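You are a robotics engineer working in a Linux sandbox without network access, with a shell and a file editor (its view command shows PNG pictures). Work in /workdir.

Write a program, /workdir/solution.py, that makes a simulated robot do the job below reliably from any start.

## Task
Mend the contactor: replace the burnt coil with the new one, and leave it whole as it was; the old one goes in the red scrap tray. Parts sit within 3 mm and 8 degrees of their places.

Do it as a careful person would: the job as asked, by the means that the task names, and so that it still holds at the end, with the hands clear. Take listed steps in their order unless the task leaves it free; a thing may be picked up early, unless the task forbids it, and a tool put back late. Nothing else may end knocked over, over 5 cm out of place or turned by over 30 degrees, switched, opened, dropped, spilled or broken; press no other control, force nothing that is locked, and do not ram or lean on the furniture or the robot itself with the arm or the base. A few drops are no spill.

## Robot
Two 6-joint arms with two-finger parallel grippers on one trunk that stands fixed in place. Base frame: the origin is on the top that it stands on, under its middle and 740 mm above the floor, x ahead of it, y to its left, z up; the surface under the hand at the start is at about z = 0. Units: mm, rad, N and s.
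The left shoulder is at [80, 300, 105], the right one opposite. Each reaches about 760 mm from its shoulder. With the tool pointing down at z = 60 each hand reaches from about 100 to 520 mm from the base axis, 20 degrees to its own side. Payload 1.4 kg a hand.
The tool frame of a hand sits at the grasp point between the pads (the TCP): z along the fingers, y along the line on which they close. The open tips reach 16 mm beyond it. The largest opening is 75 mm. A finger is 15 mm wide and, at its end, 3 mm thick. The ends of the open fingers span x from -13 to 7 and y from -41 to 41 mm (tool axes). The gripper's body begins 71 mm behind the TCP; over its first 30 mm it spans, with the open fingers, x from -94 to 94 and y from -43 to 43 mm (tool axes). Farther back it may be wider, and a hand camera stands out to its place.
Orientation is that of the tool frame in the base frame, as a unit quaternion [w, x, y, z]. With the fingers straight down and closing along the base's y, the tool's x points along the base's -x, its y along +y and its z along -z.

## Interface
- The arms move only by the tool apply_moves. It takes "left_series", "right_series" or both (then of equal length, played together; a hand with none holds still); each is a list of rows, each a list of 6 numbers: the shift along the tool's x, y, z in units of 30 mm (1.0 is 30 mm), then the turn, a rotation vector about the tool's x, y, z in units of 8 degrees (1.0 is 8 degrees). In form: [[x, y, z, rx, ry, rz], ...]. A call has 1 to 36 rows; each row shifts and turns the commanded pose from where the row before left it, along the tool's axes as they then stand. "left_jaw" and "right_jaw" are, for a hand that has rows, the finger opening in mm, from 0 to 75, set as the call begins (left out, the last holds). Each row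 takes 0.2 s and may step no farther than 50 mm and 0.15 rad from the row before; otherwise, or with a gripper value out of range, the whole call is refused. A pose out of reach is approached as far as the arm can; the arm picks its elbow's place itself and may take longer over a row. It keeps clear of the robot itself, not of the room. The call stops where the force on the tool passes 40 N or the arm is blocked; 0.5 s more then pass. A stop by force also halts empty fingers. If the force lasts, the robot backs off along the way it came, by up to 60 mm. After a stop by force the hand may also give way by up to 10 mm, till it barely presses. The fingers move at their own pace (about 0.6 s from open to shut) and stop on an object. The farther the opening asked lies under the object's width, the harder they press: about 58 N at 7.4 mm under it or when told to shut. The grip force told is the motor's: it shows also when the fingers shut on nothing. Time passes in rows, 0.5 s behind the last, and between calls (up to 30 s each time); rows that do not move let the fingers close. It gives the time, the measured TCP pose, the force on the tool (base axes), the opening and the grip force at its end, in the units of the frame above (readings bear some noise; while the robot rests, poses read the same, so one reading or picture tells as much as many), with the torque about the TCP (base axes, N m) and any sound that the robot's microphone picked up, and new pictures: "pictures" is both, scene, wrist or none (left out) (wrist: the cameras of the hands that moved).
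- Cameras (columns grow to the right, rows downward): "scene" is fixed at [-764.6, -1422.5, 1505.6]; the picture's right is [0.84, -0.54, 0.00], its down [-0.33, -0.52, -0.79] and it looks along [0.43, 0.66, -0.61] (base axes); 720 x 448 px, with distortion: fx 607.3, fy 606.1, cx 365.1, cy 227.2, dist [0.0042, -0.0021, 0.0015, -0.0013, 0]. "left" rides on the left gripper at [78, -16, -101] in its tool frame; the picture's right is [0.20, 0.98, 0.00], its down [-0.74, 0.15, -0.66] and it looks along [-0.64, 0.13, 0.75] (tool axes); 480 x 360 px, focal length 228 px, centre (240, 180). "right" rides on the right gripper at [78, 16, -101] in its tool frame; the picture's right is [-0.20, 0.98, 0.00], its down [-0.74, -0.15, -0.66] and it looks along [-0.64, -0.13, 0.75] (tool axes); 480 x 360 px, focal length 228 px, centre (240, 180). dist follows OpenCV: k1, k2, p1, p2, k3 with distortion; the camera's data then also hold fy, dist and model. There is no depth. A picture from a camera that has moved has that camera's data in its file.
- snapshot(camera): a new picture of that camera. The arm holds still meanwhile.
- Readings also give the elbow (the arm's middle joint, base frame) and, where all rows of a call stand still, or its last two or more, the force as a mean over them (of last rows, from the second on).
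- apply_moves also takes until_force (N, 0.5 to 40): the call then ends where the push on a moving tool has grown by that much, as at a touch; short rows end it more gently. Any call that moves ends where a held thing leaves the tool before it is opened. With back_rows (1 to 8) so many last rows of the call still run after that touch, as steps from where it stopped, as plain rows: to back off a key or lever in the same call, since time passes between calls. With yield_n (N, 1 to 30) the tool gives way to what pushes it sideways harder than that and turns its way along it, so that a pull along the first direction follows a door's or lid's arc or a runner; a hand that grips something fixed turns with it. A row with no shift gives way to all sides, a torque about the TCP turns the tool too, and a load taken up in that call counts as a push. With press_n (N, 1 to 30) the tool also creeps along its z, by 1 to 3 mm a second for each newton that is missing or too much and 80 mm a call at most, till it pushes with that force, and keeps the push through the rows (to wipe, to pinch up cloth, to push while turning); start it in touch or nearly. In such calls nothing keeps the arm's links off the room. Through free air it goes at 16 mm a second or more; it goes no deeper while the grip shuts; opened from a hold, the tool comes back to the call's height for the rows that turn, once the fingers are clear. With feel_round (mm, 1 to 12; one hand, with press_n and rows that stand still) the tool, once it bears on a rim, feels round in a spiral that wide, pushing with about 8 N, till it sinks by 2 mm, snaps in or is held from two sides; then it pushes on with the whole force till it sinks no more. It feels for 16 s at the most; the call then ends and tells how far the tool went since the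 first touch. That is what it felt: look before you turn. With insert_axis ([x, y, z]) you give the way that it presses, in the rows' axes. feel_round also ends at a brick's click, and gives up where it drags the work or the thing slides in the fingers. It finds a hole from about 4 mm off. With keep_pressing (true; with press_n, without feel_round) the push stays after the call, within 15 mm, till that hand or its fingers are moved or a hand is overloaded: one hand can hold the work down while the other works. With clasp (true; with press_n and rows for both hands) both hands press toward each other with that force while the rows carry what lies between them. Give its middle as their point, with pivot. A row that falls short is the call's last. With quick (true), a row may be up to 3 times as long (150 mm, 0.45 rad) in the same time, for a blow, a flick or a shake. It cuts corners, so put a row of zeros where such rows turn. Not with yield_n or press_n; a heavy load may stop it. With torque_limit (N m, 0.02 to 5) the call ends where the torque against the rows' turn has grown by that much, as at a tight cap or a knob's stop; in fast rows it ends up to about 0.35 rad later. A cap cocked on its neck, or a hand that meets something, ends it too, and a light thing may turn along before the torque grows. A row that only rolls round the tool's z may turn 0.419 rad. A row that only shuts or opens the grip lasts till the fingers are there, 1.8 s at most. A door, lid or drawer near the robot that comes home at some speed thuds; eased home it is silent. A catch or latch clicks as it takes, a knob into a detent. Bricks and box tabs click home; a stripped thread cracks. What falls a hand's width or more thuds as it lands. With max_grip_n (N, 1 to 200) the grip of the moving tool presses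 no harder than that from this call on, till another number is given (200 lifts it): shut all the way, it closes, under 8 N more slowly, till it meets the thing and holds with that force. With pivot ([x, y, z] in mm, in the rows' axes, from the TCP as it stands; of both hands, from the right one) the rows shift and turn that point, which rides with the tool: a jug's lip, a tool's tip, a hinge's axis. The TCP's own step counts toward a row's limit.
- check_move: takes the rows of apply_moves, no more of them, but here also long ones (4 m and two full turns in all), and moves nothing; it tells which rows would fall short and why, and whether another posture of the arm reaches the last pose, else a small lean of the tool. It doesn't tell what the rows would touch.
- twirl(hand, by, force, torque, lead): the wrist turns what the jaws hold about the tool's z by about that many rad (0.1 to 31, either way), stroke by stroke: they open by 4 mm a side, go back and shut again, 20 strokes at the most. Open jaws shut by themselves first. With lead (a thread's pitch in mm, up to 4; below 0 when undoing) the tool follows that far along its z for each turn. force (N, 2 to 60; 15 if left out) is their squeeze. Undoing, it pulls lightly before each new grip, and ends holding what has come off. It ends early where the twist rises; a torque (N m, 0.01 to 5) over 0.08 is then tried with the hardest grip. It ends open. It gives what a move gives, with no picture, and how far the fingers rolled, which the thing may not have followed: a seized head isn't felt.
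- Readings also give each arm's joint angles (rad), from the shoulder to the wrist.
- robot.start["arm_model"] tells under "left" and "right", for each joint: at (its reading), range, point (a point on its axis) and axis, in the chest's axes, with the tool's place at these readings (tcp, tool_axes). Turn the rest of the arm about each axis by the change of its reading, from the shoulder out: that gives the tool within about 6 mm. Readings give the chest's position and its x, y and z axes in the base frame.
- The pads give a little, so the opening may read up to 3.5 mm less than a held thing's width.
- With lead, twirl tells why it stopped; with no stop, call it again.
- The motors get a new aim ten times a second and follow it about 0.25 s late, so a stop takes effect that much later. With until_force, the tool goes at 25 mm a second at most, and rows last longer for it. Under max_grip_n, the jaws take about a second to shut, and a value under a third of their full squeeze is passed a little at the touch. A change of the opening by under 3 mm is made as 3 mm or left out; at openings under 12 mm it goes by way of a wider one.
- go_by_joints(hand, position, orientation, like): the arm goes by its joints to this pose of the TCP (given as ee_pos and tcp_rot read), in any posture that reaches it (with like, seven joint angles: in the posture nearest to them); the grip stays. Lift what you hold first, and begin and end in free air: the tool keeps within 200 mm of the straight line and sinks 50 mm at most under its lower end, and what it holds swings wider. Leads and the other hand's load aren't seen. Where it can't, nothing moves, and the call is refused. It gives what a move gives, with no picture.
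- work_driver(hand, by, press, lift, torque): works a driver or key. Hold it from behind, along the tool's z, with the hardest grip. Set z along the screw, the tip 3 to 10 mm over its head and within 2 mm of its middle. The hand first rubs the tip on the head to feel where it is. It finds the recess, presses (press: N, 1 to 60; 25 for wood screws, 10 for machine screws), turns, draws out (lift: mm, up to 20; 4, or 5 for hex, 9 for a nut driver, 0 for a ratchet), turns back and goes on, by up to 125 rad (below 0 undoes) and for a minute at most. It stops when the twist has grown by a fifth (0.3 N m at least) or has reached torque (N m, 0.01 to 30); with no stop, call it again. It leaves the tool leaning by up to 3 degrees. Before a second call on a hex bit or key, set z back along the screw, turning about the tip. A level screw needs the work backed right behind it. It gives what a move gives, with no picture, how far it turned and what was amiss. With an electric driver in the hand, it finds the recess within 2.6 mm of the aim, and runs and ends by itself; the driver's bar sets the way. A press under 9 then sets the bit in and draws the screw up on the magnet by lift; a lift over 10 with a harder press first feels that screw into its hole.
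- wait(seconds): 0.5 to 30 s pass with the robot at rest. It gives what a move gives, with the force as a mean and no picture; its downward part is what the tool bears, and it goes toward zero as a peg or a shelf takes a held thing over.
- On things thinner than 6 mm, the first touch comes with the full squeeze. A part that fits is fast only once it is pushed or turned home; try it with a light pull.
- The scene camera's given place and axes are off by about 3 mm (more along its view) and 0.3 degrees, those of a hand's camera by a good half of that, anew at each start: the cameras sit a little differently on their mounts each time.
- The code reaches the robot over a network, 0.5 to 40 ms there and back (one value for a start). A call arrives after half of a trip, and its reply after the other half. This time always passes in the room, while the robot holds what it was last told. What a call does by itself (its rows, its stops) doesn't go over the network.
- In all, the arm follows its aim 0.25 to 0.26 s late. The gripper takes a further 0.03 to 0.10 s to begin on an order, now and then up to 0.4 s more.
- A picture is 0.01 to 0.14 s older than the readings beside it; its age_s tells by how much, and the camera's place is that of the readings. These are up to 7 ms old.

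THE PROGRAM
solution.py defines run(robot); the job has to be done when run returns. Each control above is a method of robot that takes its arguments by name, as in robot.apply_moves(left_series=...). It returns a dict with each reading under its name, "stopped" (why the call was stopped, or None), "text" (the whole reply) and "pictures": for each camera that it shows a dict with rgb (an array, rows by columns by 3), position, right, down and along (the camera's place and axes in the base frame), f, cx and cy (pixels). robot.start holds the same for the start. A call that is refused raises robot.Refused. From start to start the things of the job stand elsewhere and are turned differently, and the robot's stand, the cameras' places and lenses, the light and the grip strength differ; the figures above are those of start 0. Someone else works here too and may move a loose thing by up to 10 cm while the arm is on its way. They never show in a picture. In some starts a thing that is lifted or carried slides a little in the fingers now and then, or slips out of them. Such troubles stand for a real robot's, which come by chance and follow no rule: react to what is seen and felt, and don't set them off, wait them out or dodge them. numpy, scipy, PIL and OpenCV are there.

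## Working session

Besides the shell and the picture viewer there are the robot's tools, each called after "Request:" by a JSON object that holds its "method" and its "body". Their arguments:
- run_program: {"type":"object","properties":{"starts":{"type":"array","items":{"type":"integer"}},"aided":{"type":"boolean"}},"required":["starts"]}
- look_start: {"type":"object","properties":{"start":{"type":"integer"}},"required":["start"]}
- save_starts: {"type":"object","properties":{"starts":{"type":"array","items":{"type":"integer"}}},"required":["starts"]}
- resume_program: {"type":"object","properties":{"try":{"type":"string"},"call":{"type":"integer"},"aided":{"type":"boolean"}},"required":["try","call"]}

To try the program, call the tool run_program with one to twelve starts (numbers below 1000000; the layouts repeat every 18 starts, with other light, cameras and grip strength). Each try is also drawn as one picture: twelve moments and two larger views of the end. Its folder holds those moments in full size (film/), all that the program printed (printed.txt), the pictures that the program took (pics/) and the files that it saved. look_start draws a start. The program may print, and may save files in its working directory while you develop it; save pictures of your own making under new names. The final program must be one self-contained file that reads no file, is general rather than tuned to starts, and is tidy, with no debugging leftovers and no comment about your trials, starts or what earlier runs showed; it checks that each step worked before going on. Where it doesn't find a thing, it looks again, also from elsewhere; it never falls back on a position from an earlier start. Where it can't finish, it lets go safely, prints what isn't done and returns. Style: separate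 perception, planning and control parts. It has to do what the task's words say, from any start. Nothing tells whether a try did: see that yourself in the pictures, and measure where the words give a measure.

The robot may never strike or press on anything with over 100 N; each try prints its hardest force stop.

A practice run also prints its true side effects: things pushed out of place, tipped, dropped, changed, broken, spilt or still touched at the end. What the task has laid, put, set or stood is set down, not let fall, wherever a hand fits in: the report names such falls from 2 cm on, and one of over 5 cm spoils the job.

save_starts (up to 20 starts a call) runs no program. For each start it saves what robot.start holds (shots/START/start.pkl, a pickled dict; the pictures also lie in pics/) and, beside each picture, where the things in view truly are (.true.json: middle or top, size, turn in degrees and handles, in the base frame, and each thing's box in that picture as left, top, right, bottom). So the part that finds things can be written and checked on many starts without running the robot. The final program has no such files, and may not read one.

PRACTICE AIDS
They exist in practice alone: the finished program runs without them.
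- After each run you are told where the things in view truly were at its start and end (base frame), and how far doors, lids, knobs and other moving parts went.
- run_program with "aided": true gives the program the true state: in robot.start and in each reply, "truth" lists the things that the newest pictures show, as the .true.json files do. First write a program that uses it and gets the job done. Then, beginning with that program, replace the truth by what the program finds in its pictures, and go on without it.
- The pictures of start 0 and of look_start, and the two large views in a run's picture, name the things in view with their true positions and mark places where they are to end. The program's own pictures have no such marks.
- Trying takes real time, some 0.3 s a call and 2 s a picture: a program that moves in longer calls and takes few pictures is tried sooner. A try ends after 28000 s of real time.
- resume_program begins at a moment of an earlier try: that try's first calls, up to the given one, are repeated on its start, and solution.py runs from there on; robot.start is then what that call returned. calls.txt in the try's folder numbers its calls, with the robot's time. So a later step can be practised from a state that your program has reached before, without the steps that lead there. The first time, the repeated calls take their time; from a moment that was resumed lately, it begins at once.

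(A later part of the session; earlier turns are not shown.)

View /tmp/v.png

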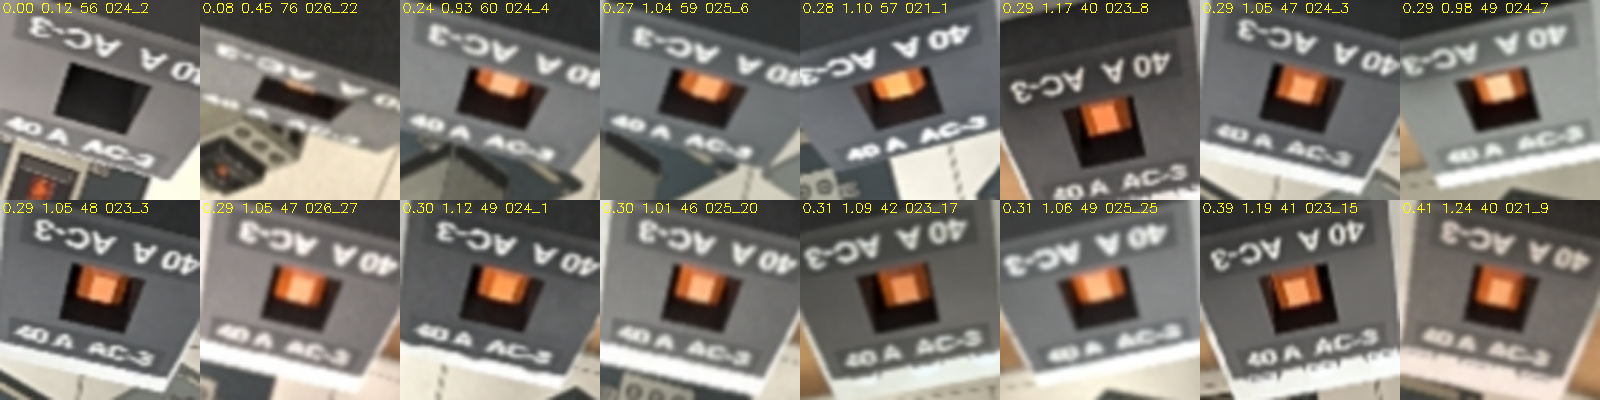

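```bash
cd /workdir; wc -l src/*.py; cat src/1_geometry.py
```

```text
   492 src/1_geometry.py
   804 src/2_perception.py
   444 src/3_planning.py
   242 src/4_control.py
   438 src/5_job.py
  2420 total
"""Mend the contactor: swap its burnt coil for the new one and scrap the burnt one.

Things are found by matching their models to pictures, and the same pictures
correct the arms' readings. The file has five parts: geometry and models,
perception, planning, control, and the job. Units are mm, rad and N; a pose is
a 4 x 4 matrix, in the base frame unless another is named.
"""
from collections import namedtuple
from contextlib import suppress
from functools import cached_property, lru_cache
from itertools import product

import cv2
import numpy as np
from scipy.spatial import ConvexHull, cKDTree
from scipy.spatial.transform import Rotation


class Trouble(Exception):
    """A step did not work out. The weight tells how much of the job's patience that costs."""

    def __init__(self, message, weight=1):
        super().__init__(message)
        self.weight = weight


# =============================================================================
# Geometry and models
# =============================================================================

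def rot(vector):
    """Rotation matrices of rotation vectors."""
    return Rotation.from_rotvec(vector).as_matrix()


def rotvec(matrix):
    """Rotation vectors of rotation matrices."""
    return Rotation.from_matrix(matrix).as_rotvec()


def pose(rotation, position):
    """Poses from rotation matrices and positions."""
    out = np.zeros(np.shape(rotation)[:-2] + (4, 4))
    out[..., :3, :3], out[..., :3, 3], out[..., 3, 3] = rotation, position, 1
    return out


def pose_from_axes(axes, position):
    """The pose whose x, y and z lie nearest to three rounded axes."""
    u, _, v = np.linalg.svd(np.transpose(axes))
    return pose(u @ v, position)


def upright(x=0, y=0, z=0, yaw=0):
    """The poses of things that stand upright."""
    *position, yaw = np.broadcast_arrays(x, y, z, yaw)
    turns = rot(np.outer(yaw, (0, 0, 1))).reshape(yaw.shape + (3, 3))
    return pose(turns, np.stack(position, -1))


def raised(frame, height):
    return upright(z=height) @ frame


def levelled(frame):
    """The nearest pose that stands upright on the bench."""
    return upright(*frame[:2, 3], 0, heading(frame))


def backed(tool, distance):
    """A tool pose drawn back in the plane of its fingers, as straight up as that allows."""
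    way = (0, 0, 1) - tool[2, 1] * tool[:3, 1]
    return upright(*distance * way / np.linalg.norm(way)) @ tool


def pointing_down(position, yaw=0, tilt=0):
    """A tool pose with the fingers down, their tips tilted forward along the heading yaw."""
    return pose(rot([0, 0, yaw]) @ rot([0, np.pi - tilt, 0]), position)


def inv(frame):
    return np.linalg.inv(frame)


def apply(frame, points):
    """Points given in a frame, in the frame that its pose is given in."""
    return points @ np.swapaxes(frame[..., :3, :3], -1, -2) + (
        frame[:3, 3] if frame.ndim == 2 else frame[..., None, :3, 3])


def twisted(frame, twist, centre):
    """A pose turned about a centre by twist[:3] and shifted by twist[3:]."""
    turn = rot(twist[:3])
    return pose(turn, centre - turn @ centre + twist[3:]) @ frame


def twist_between(first, second, centre):
    """The twist about a centre that takes the first pose to the second."""
    change = second @ inv(first)
    return np.r_[rotvec(change[:3, :3]), apply(change, centre) - centre]


def wrap(angle):
    return (angle + np.pi) % (2 * np.pi) - np.pi


def heading(frame):
    return np.arctan2(frame[1, 0], frame[0, 0])


def slant(frame):
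    """The angle between a pose's z and straight up."""
    return np.arccos(np.clip(frame[..., 2, 2], -1, 1))


def lie_alike(first, second):
    """Whether two poses have the same side up, for a thing that looks the same turned half round."""
    return max(first[2, :3] @ (second[2, :3] * (way, way, 1)) for way in (-1, 1)) > .95


def rectangle(x0, x1, y0, y1):
    return [(x0, y0), (x1, y0), (x1, y1), (x0, y1)]


def polygon(x, y, radius, sides):
    angles = np.arange(sides) * 2 * np.pi / sides
    return np.c_[x + radius * np.cos(angles), y + radius * np.sin(angles)]


def cuboid(x0, x1, y0, y1, z0, z1):
    return np.array(list(product((x0, x1), (y0, y1), (z0, z1))), float)


def lattice(low, high, spacing):
    """Points that fill a box, no farther apart than the spacing."""
    lines = [np.linspace(a, b, int(np.ceil((b - a) / spacing)) + 1) for a, b in zip(low, high)]
    return np.array(list(product(*lines)))


def hull_planes(solids):
    """The outward face planes of convex solids, padded to one length."""
    faces = [np.unique(ConvexHull(solid).equations.round(5), axis=0) for solid in solids]
    most = max(map(len, faces))
    return np.array([np.resize(face, (most, 4)) for face in faces], np.float32)


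# Typical colour, and the spread of its brightness and of its hue (on a log scale).
MATERIALS = {
    'bench': ((194, 149, 108), .4, .08),
    'plate': ((113, 118, 120), .3, .045),
    'paper': ((200, 189, 172), .3, .04),
    'black': ((58, 55, 53), .5, .05),
    'steel': ((140, 135, 130), .75, .09),
    'grey': ((165, 158, 147), .3, .04),
    'red': ((128, 48, 35), .35, .15),
    'tray': ((153, 38, 30), .45, .22),
    'copper': ((191, 101, 53), .5, .27),
    'yellow': ((178, 142, 35), .4, .21),
    'winding': ((135, 65, 25), .4, .2),
    'burnt': ((45, 35, 29), .5, .085),
    'hole': ((19, 15, 13), .6, .085),
    'brass': ((103, 81, 26), .7, .38),
}
# How materials may also look: where they catch the light, or the red glow of the tray.
SHEENS = (('red', (180, 92, 78)), ('tray', (206, 84, 78)), ('copper', (255, 230, 205)),
          ('yellow', (232, 200, 92)), ('burnt', (76, 60, 49)), ('burnt', (29, 13, 11)))
BENCH = 0
GLOSSY = ('steel', 'copper', 'brass')


class Shape:
    """A thing as convex solids of known materials, and the edges that show on it."""

    def __init__(self):
        self.solids, self.materials, self.edges = [], [], []

    def solid(self, material, corners):
        self.solids.append(np.array(corners, float))
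        self.materials.append(list(MATERIALS).index(material))

    def line(self, *points):
        self.edges += zip(points, points[1:])

    def loop(self, points):
        self.line(*points, points[0])

    def prism(self, material, outline, z0, z1, show='top sides foot'):
        low, high = ([(x, y, z) for x, y in outline] for z in (z0, z1))
        self.solid(material, low + high)
        if 'top' in show:
            self.loop(high)
        if 'foot' in show:
            self.loop(low)
        if 'sides' in show:
            self.edges += zip(low, high)

    def box(self, material, x0, x1, y0, y1, z0, z1, show='top sides foot'):
        self.prism(material, rectangle(x0, x1, y0, y1), z0, z1, show)

    def patch(self, material, x0, x1, y0, y1, z):
        self.box(material, x0, x1, y0, y1, z - .5, z + .05, 'top')

    def rod(self, start, end, radius):
        along = np.subtract(end, start) / np.linalg.norm(np.subtract(end, start))
        ring = polygon(0, 0, radius, 8) @ np.linalg.svd(along[None])[2][1:]
        self.solid('black', np.r_[ring + start, ring + end])

    def include(self, other, height, with_edges):
        """Add another shape that sits at some height in this one."""
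        self.solids += [solid + (0, 0, height) for solid in other.solids]
        self.materials += list(other.materials)
        if with_edges:
            self.edges += list(other.edges + (0, 0, height))

    def finish(self, bulk=None, mass_height=0, hollow=None):
        """Close the shape. Its bulk is the coarse outline that a hand keeps clear of."""
        self.edges = np.array(self.edges, float).reshape(-1, 2, 3)
        self.materials = np.array(self.materials)
        self.planes = hull_planes(self.solids)
        self.corners = np.vstack(self.solids)
        self.low, self.high = self.corners.min(0), self.corners.max(0)
        self.centre, self.size = (self.low + self.high) / 2, (self.high - self.low).max()
        self.bulk = hull_planes(bulk or [cuboid(*np.c_[self.low, self.high].ravel())])
        self.mass_centre, self.hollow = np.array([0, 0, mass_height]), hollow
        return self

    @cached_property
    def skin(self):
        """Points all over a shape that is made of boxes."""
        points = []
        for solid in self.solids:
            low, high = solid.min(0), solid.max(0)
            filling = lattice(low, high, 3 + self.size / 16)
            points += list(filling[((filling == low) | (filling == high)).any(1)])
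        points = np.unique(np.round(points, 1), axis=0)
        if self.hollow is not None:
            planes = hull_planes([self.hollow])[0]
            points = points[(points @ planes[:, :3].T + planes[:, 3]).max(1) > 0]
        return points

    def levels(self, frame):
        """The heights of its lowest and its highest point at a pose."""
        heights = apply(frame, self.corners)[:, 2]
        return heights.min(), heights.max()

    def resting(self, turn):
        """The pose, turned so, in which it touches the bench with its middle over the origin."""
        frame = pose(turn, -turn @ self.centre)
        return raised(frame, -self.levels(frame)[0])

    def tipping(self, stance, axis):
        """How far it can be leaned from a stance about an axis, and still drop back, but not far."""
        angles = np.arange(0, 1.6, .03)
        ups = (rot(np.outer(angles, axis)) @ stance[:3, :3])[:, 2]
        heights = ((self.mass_centre - self.corners) @ ups.T).max(0)
        return angles[np.argmax((np.diff(heights, append=0) < 0) | (heights > heights[0] + 16))]

    @cached_property
    def stances(self):
        """The poses about the origin in which it rests firmly on the bench, upright first."""
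        downs = np.unique((50 * hull_planes([self.corners])[0, :, :3]).round(), axis=0)
        turns = [Rotation.align_vectors((0, 0, -1), down)[0].as_matrix()
                 for down in sorted(downs, key=lambda down: down[2])]
        return [stance for stance in map(self.resting, turns) if min(
            self.tipping(stance, way * axis) for way in (-1, 1) for axis in np.eye(3)[:2]) > .05]


# Each model has its origin under its middle. The contactor's parts are long in x.

def cover_shape():
    shape = Shape()
    shape.box('grey', -50, 50, -29, 29, 0, 72.3)
    shape.box('black', -22, 22, -22.4, 22.4, 72.3, 88.1)
    for x, (y0, y1) in product((-50.05, 50.05), ((-24, -12), (-6, 6), (12, 24))):
        shape.box('black', .98 * x, x, y0, y1, 50, 64.2, '')
        shape.loop([(x, y, z) for y, z in rectangle(y0, y1, 50, 64.2)])
    hollow = np.r_[cuboid(-46, 46, -26, 26, -1, 0), cuboid(-20, 20, -20, 20, 0, 80)]
    return shape.finish(mass_height=49, hollow=hollow)


def carrier_shape():
    shape = Shape()
    shape.box('red', -34, 34, -18, 18, 0, 18.6)
    shape.box('copper', -5, 5, -5, 5, 18.6, 38.5, 'top sides')
    for y in (-12, 0, 12):
        shape.box('copper', -31.2, 31.2, y - 3.6, y + 3.6, 18.6, 19.8, 'top')
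    return shape.finish(mass_height=11)


def armature_shape():
    shape = Shape()
    shape.box('steel', -29.2, 29.2, -9.85, 9.85, 9.3, 22.5, 'top sides')
    shape.box('steel', -7, 7, -9.85, 9.85, 0, 9.3, 'sides foot')
    for side in (-1, 1):
        shape.box('steel', side * 29.2, side * 44, -7.1, 7.1, 9.3, 11.2, 'top')
        shape.box('steel', side * 20.7, side * 29.2, -9.85, 9.85, 0, 9.3, 'sides foot')
        shape.loop([(x, y, 9.3) for x, y in rectangle(side * 7, side * 20.7, -9.85, 9.85)])
    return shape.finish(mass_height=13)


def coil_shape(burnt):
    """A bobbin with two pads. On the new one, the winding shows on both sides of the tape."""
    shape = Shape()
    if burnt:
        shape.box('burnt', -19, 19, -23.1, 23.1, 0, 30.1)
    else:
        shape.box('yellow', -19, 19, -23.1, 23.1, 0, 3, 'foot')
        shape.box('winding', -18.4, 18.4, -22.5, 22.5, 3, 27, '')
        shape.box('yellow', -18.6, 18.6, -22.7, 22.7, 6, 24.2)
        shape.box('yellow', -19, 19, -23.1, 23.1, 27, 30.1, 'top foot')
    shape.box('hole' if burnt else 'brass', -8.6, 8.6, -11.2, 11.2, -.02, 30.15, 'top foot')
    for side in (-1, 1):
        shape.patch('brass', -5.8, 5.8, side * 14, side * 21, 30.1)
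    return shape.finish(mass_height=15)


def tray_shape():
    """A bin with a low front wall, which bears a label."""
    shape = Shape()
    shape.box('tray', -75, 75, -60, 60, 0, 3, 'foot')
    shape.box('tray', 73, 75, -60, 60, 3, 40, '')
    shape.box('tray', -75, -72, -60, 60, 3, 23.5, '')
    shape.box('paper', -75.05, -74, -50, 50, 3, 19.5, '')
    shape.loop([(-75.05, y, z) for y, z in rectangle(-50, 50, 3, 19.5)])
    shape.line((-75, -60, 23.5), (-75, 60, 23.5))
    shape.line((75, -60, 40), (75, 60, 40))
    for y in (-60, 60):
        shape.box('tray', -75, 75, y - 2 * np.sign(y), y, 3, 40, '')
        shape.line((-75, y, 0), (-75, y, 40), (75, y, 40), (75, y, 0))
    return shape.finish(shape.solids[1:])


def leaflet_shape():
    """A leaning card on a flat foot, with the boldest of its illustrations."""
    shape = Shape()
    for material, relief, outline in (
            ('paper', 0, rectangle(-210, 210, 5, 267)),
            ('black', .5, rectangle(-171, -80, 16, 106)),
            ('black', .5, ((197, 175), (157, 202), (106, 184), (145, 158))),
            ('black', .5, ((95, 46), (59, 64), (-8, 74), (-44, 60), (18, 19))),
            ('yellow', .5, rectangle(29, 73, 166, 195))):
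        face = [(z * .566 - 100 - relief, y, z) for y, z in outline]
        shape.solid(material, face + [(x + 3, y, z) for x, y, z in face])
        shape.loop(face)
    shape.box('paper', -90, 96, -210, 210, 0, 3, 'top')
    return shape.finish([np.vstack(shape.solids)])


# seat: height of its foot in the contactor; grip: height of the usual grasp point over its foot;
# gates: heights over the seat at which it is lined up on its way in; faces: pairs of flat faces
# to close on, the usual pair first, each as (the axis across them, their distance, their middle).
Part = namedtuple('Part', 'shape seat grip gates faces')
COIL_FACES = (('y', 46, (0, 0, 15)), ('x', 38, (0, 0, 15)), ('z', 30, (0, 0, 15)))
PARTS = {
    'cover': Part(cover_shape(), 26, 54, (98, 47, 19), (
        ('y', 58, (0, 0, 45)), ('y', 58, (-25, 0, 36)), ('y', 58, (25, 0, 36)), ('x', 44, (0, 0, 80)))),
    'contact carrier': Part(carrier_shape(), 71, 20.5, (26, 12), (
        ('y', 36, (0, 0, 9)), ('x', 68, (0, 0, 9)), ('x', 10, (0, 0, 30)), ('y', 10, (0, 0, 30)),
        ('z', 20, (-21, 0, 10)), ('z', 20, (21, 0, 10)))),
    'armature': Part(armature_shape(), 55.5, 24, (26, 10), (
        ('y', 20, (0, 0, 15)), ('x', 58, (0, 0, 17)), ('x', 58, (0, 0, 3)), ('z', 23, (0, 0, 11.5)))),
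    'burnt coil': Part(coil_shape(burnt=True), 31, 22, (46, 26), COIL_FACES),
    'new coil': Part(coil_shape(burnt=False), 31, 22, (46, 26), COIL_FACES),
}
SHAPES = {'scrap tray': tray_shape(), 'leaflet': leaflet_shape(),
          **{name: part.shape for name, part in PARTS.items()}}
TRAY_FLOOR = 3
MENDED = ('new coil', 'armature', 'contact carrier', 'cover')


@lru_cache
def contactor_shape(seated):
    """The base on its plate with the named parts in it. Only fixed edges count."""
    shape = Shape()
    shape.box('plate', -83.9, 83.9, -74, 74, 0, 8.5, 'top foot')
    shape.patch('paper', -82.3, -72.3, -56, 56, 8.6)
    shape.box('black', -49.8, 49.8, -29, 29, 8.5, 25.1)
    shape.box('black', -47, 47, -26, 26, 25.1, 30, '')
    shape.box('steel', -5.6, 5.6, -8.6, 8.6, 31, 52.5, 'top')
    for i in (-1, 1):
        shape.box('steel', i * 21.1, i * 29.2, -10, 10, 31, 51.5, 'top sides')
        shape.prism('steel', polygon(i * 38, 0, 5.5, 8), 31, 64.4, 'top')
        for j in (-1, 1):
            shape.prism('steel', polygon(i * 76.1, j * 66.3, 5, 8), 8.5, 11.2, 'top')
            shape.box('steel', i * 23.2, i * 37, j * 29, j * 44.6, 8.5, 12.3, '')
            shape.line(*[(i * x, j * y, 12.3)
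                         for x, y in ((23.2, 31), (23.2, 44.6), (37, 44.6), (37, 31))])
    for name in seated:
        shape.include(PARTS[name].shape, PARTS[name].seat, name == 'cover')
    top = max(solid[:, 2].max() for solid in shape.solids)
    return shape.finish([cuboid(-84, 84, -74, 74, 0, 12), cuboid(-50, 50, -29, 29, 0, top)])


# Sections of a finger, from the tip back: z, x of its far side, y of its inner and outer side.
FINGER = ((16, -2, 0, 2), (-13, -28, 0, 7), (-50, -58, 2, 24), (-72, -58, 2, 27))


@lru_cache
def gripper_shape(opening):
    """The gripper in the tool frame."""
    shape = Shape()
    for side in (-1, 1):
        sections = [[(x, side * (opening / 2 + y), z) for x in (far, 7) for y in (inner, outer)]
                    for z, far, inner, outer in FINGER]
        for first, second in zip(sections, sections[1:]):
            shape.solid('black', first + second)
    shape.box('black', -90, 8, -46, 46, -101, -64, '')
    return shape.finish(shape.solids)


def rods_shape(rods, boxes=()):
    """A piece of the robot: round rods, each given by its ends and its radius, and boxes."""
    shape = Shape()
    for rod in rods:
        shape.rod(*rod)
    for box in boxes:
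        shape.box('black', *box, '')
    return shape.finish(shape.solids)


MAST = rods_shape([((0, 0, 0), (0, 0, 50), 47), ((0, 0, 50), (0, 0, 90), 36),
                   ((0, 0, 85), (-165, 0, 541), 21), ((-165, 0, 541), (-165, 0, 660), 23),
                   ((-121, -68, 661), (-121, 68, 661), 36)])
FEET = rods_shape([((60, y, 0), (60, y, 130), 55) for y in (-300, 300)],
                  [(24, 96, y - 100, y + 100, 0, 35) for y in (-300, 300)])

# A shape at a pose, and by how much it may reach beyond its model.
Body = namedtuple('Body', 'shape pose slack', defaults=(np.eye(4), 1.))

HANDS = {'left': 1, 'right': -1}
JOINTS = [0, 1, 3, 4, 5, 6]


class Kinematics:
    """One arm's joints and tool pose. Every method also takes arrays of postures or poses."""

    def __init__(self, start, side):
        model, chest = start['arm_model'][side], np.array(start['chest position'])
        self.home, self.limits, points, axes = (
            np.array(model[key], float)[JOINTS] for key in ('at', 'range', 'point', 'axis'))
        self.points = points + chest
        self.axes = axes / np.linalg.norm(axes, axis=1, keepdims=True)
        self.home_tool = pose_from_axes(model['tool_axes'], model['tcp'] + chest)
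        self.foot = self.points[0] * (1, 1, 0)

    def chain(self, joints):
        """The tool pose, and a point and the direction of each joint's axis."""
        turn = rot((self.axes * (joints - self.home)[..., None]).reshape(-1, 3))
        turn = turn.reshape(np.shape(joints) + (3, 3))
        links = pose(turn, self.points - (turn @ self.points[..., None])[..., 0])
        for i in range(1, 6):
            links[..., i, :, :] = links[..., i - 1, :, :] @ links[..., i, :, :]
        points = (links[..., :3, :3] @ self.points[..., None])[..., 0] + links[..., :3, 3]
        axes = (links[..., :3, :3] @ self.axes[..., None])[..., 0]
        return links[..., 5, :, :] @ self.home_tool, points, axes

    def tool(self, joints):
        return self.chain(joints)[0]

    def solve(self, target):
        """The joints for a tool pose, and their room to the limits (negative: out of reach)."""
        targets = target.reshape(-1, 4, 4)
        joints = np.tile(self.home, (len(targets), 1))
        joints[:, 0] = self.axes[0, 2] * np.arctan2(*(targets[:, :3, 3] - self.foot)[:, 1::-1].T)
        todo = np.arange(len(targets))
        for _ in range(25):
            tool, points, axes = self.chain(joints[todo])
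            turn = rotvec(targets[todo, :3, :3] @ tool[:, :3, :3].transpose(0, 2, 1))
            error = np.c_[targets[todo, :3, 3] - tool[:, :3, 3], 200 * turn]
            effect = np.concatenate([np.cross(axes, tool[:, None, :3, 3] - points), 200 * axes], 2)
            step = np.linalg.solve(effect @ effect.transpose(0, 2, 1) + 25 * np.eye(6),
                                   effect @ error[..., None])[..., 0]
            joints[todo] += step / np.maximum(1, 2 * np.abs(step).max(1, keepdims=True))
            todo = todo[np.linalg.norm(error, axis=1) > .1]
            if not len(todo):
                break
        joints = wrap(joints)
        room = self.room(joints)
        room[todo] = -1
        return joints.reshape(target.shape[:-2] + (6,)), room.reshape(target.shape[:-2])

    def room(self, joints):
        return np.minimum(joints - self.limits[:, 0], self.limits[:, 1] - joints).min(-1)

    def links(self, joints):
        """The arm from its foot to the gripper, as one shape."""
        tool, (_, shoulder, elbow, wrist, _, _), _ = self.chain(joints)
        return rods_shape([(self.foot, shoulder + (0, 0, 30), 45),
                           (shoulder, elbow + .15 * (elbow - shoulder), 43),
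                           (elbow + .15 * (elbow - wrist), wrist + .12 * (wrist - elbow), 46),
                           (wrist, apply(tool, np.array([-44, 0, -90])), 45),
                           (*apply(tool, np.array([[0, 0, -115], [98, 0, -105]])), 24)])
```

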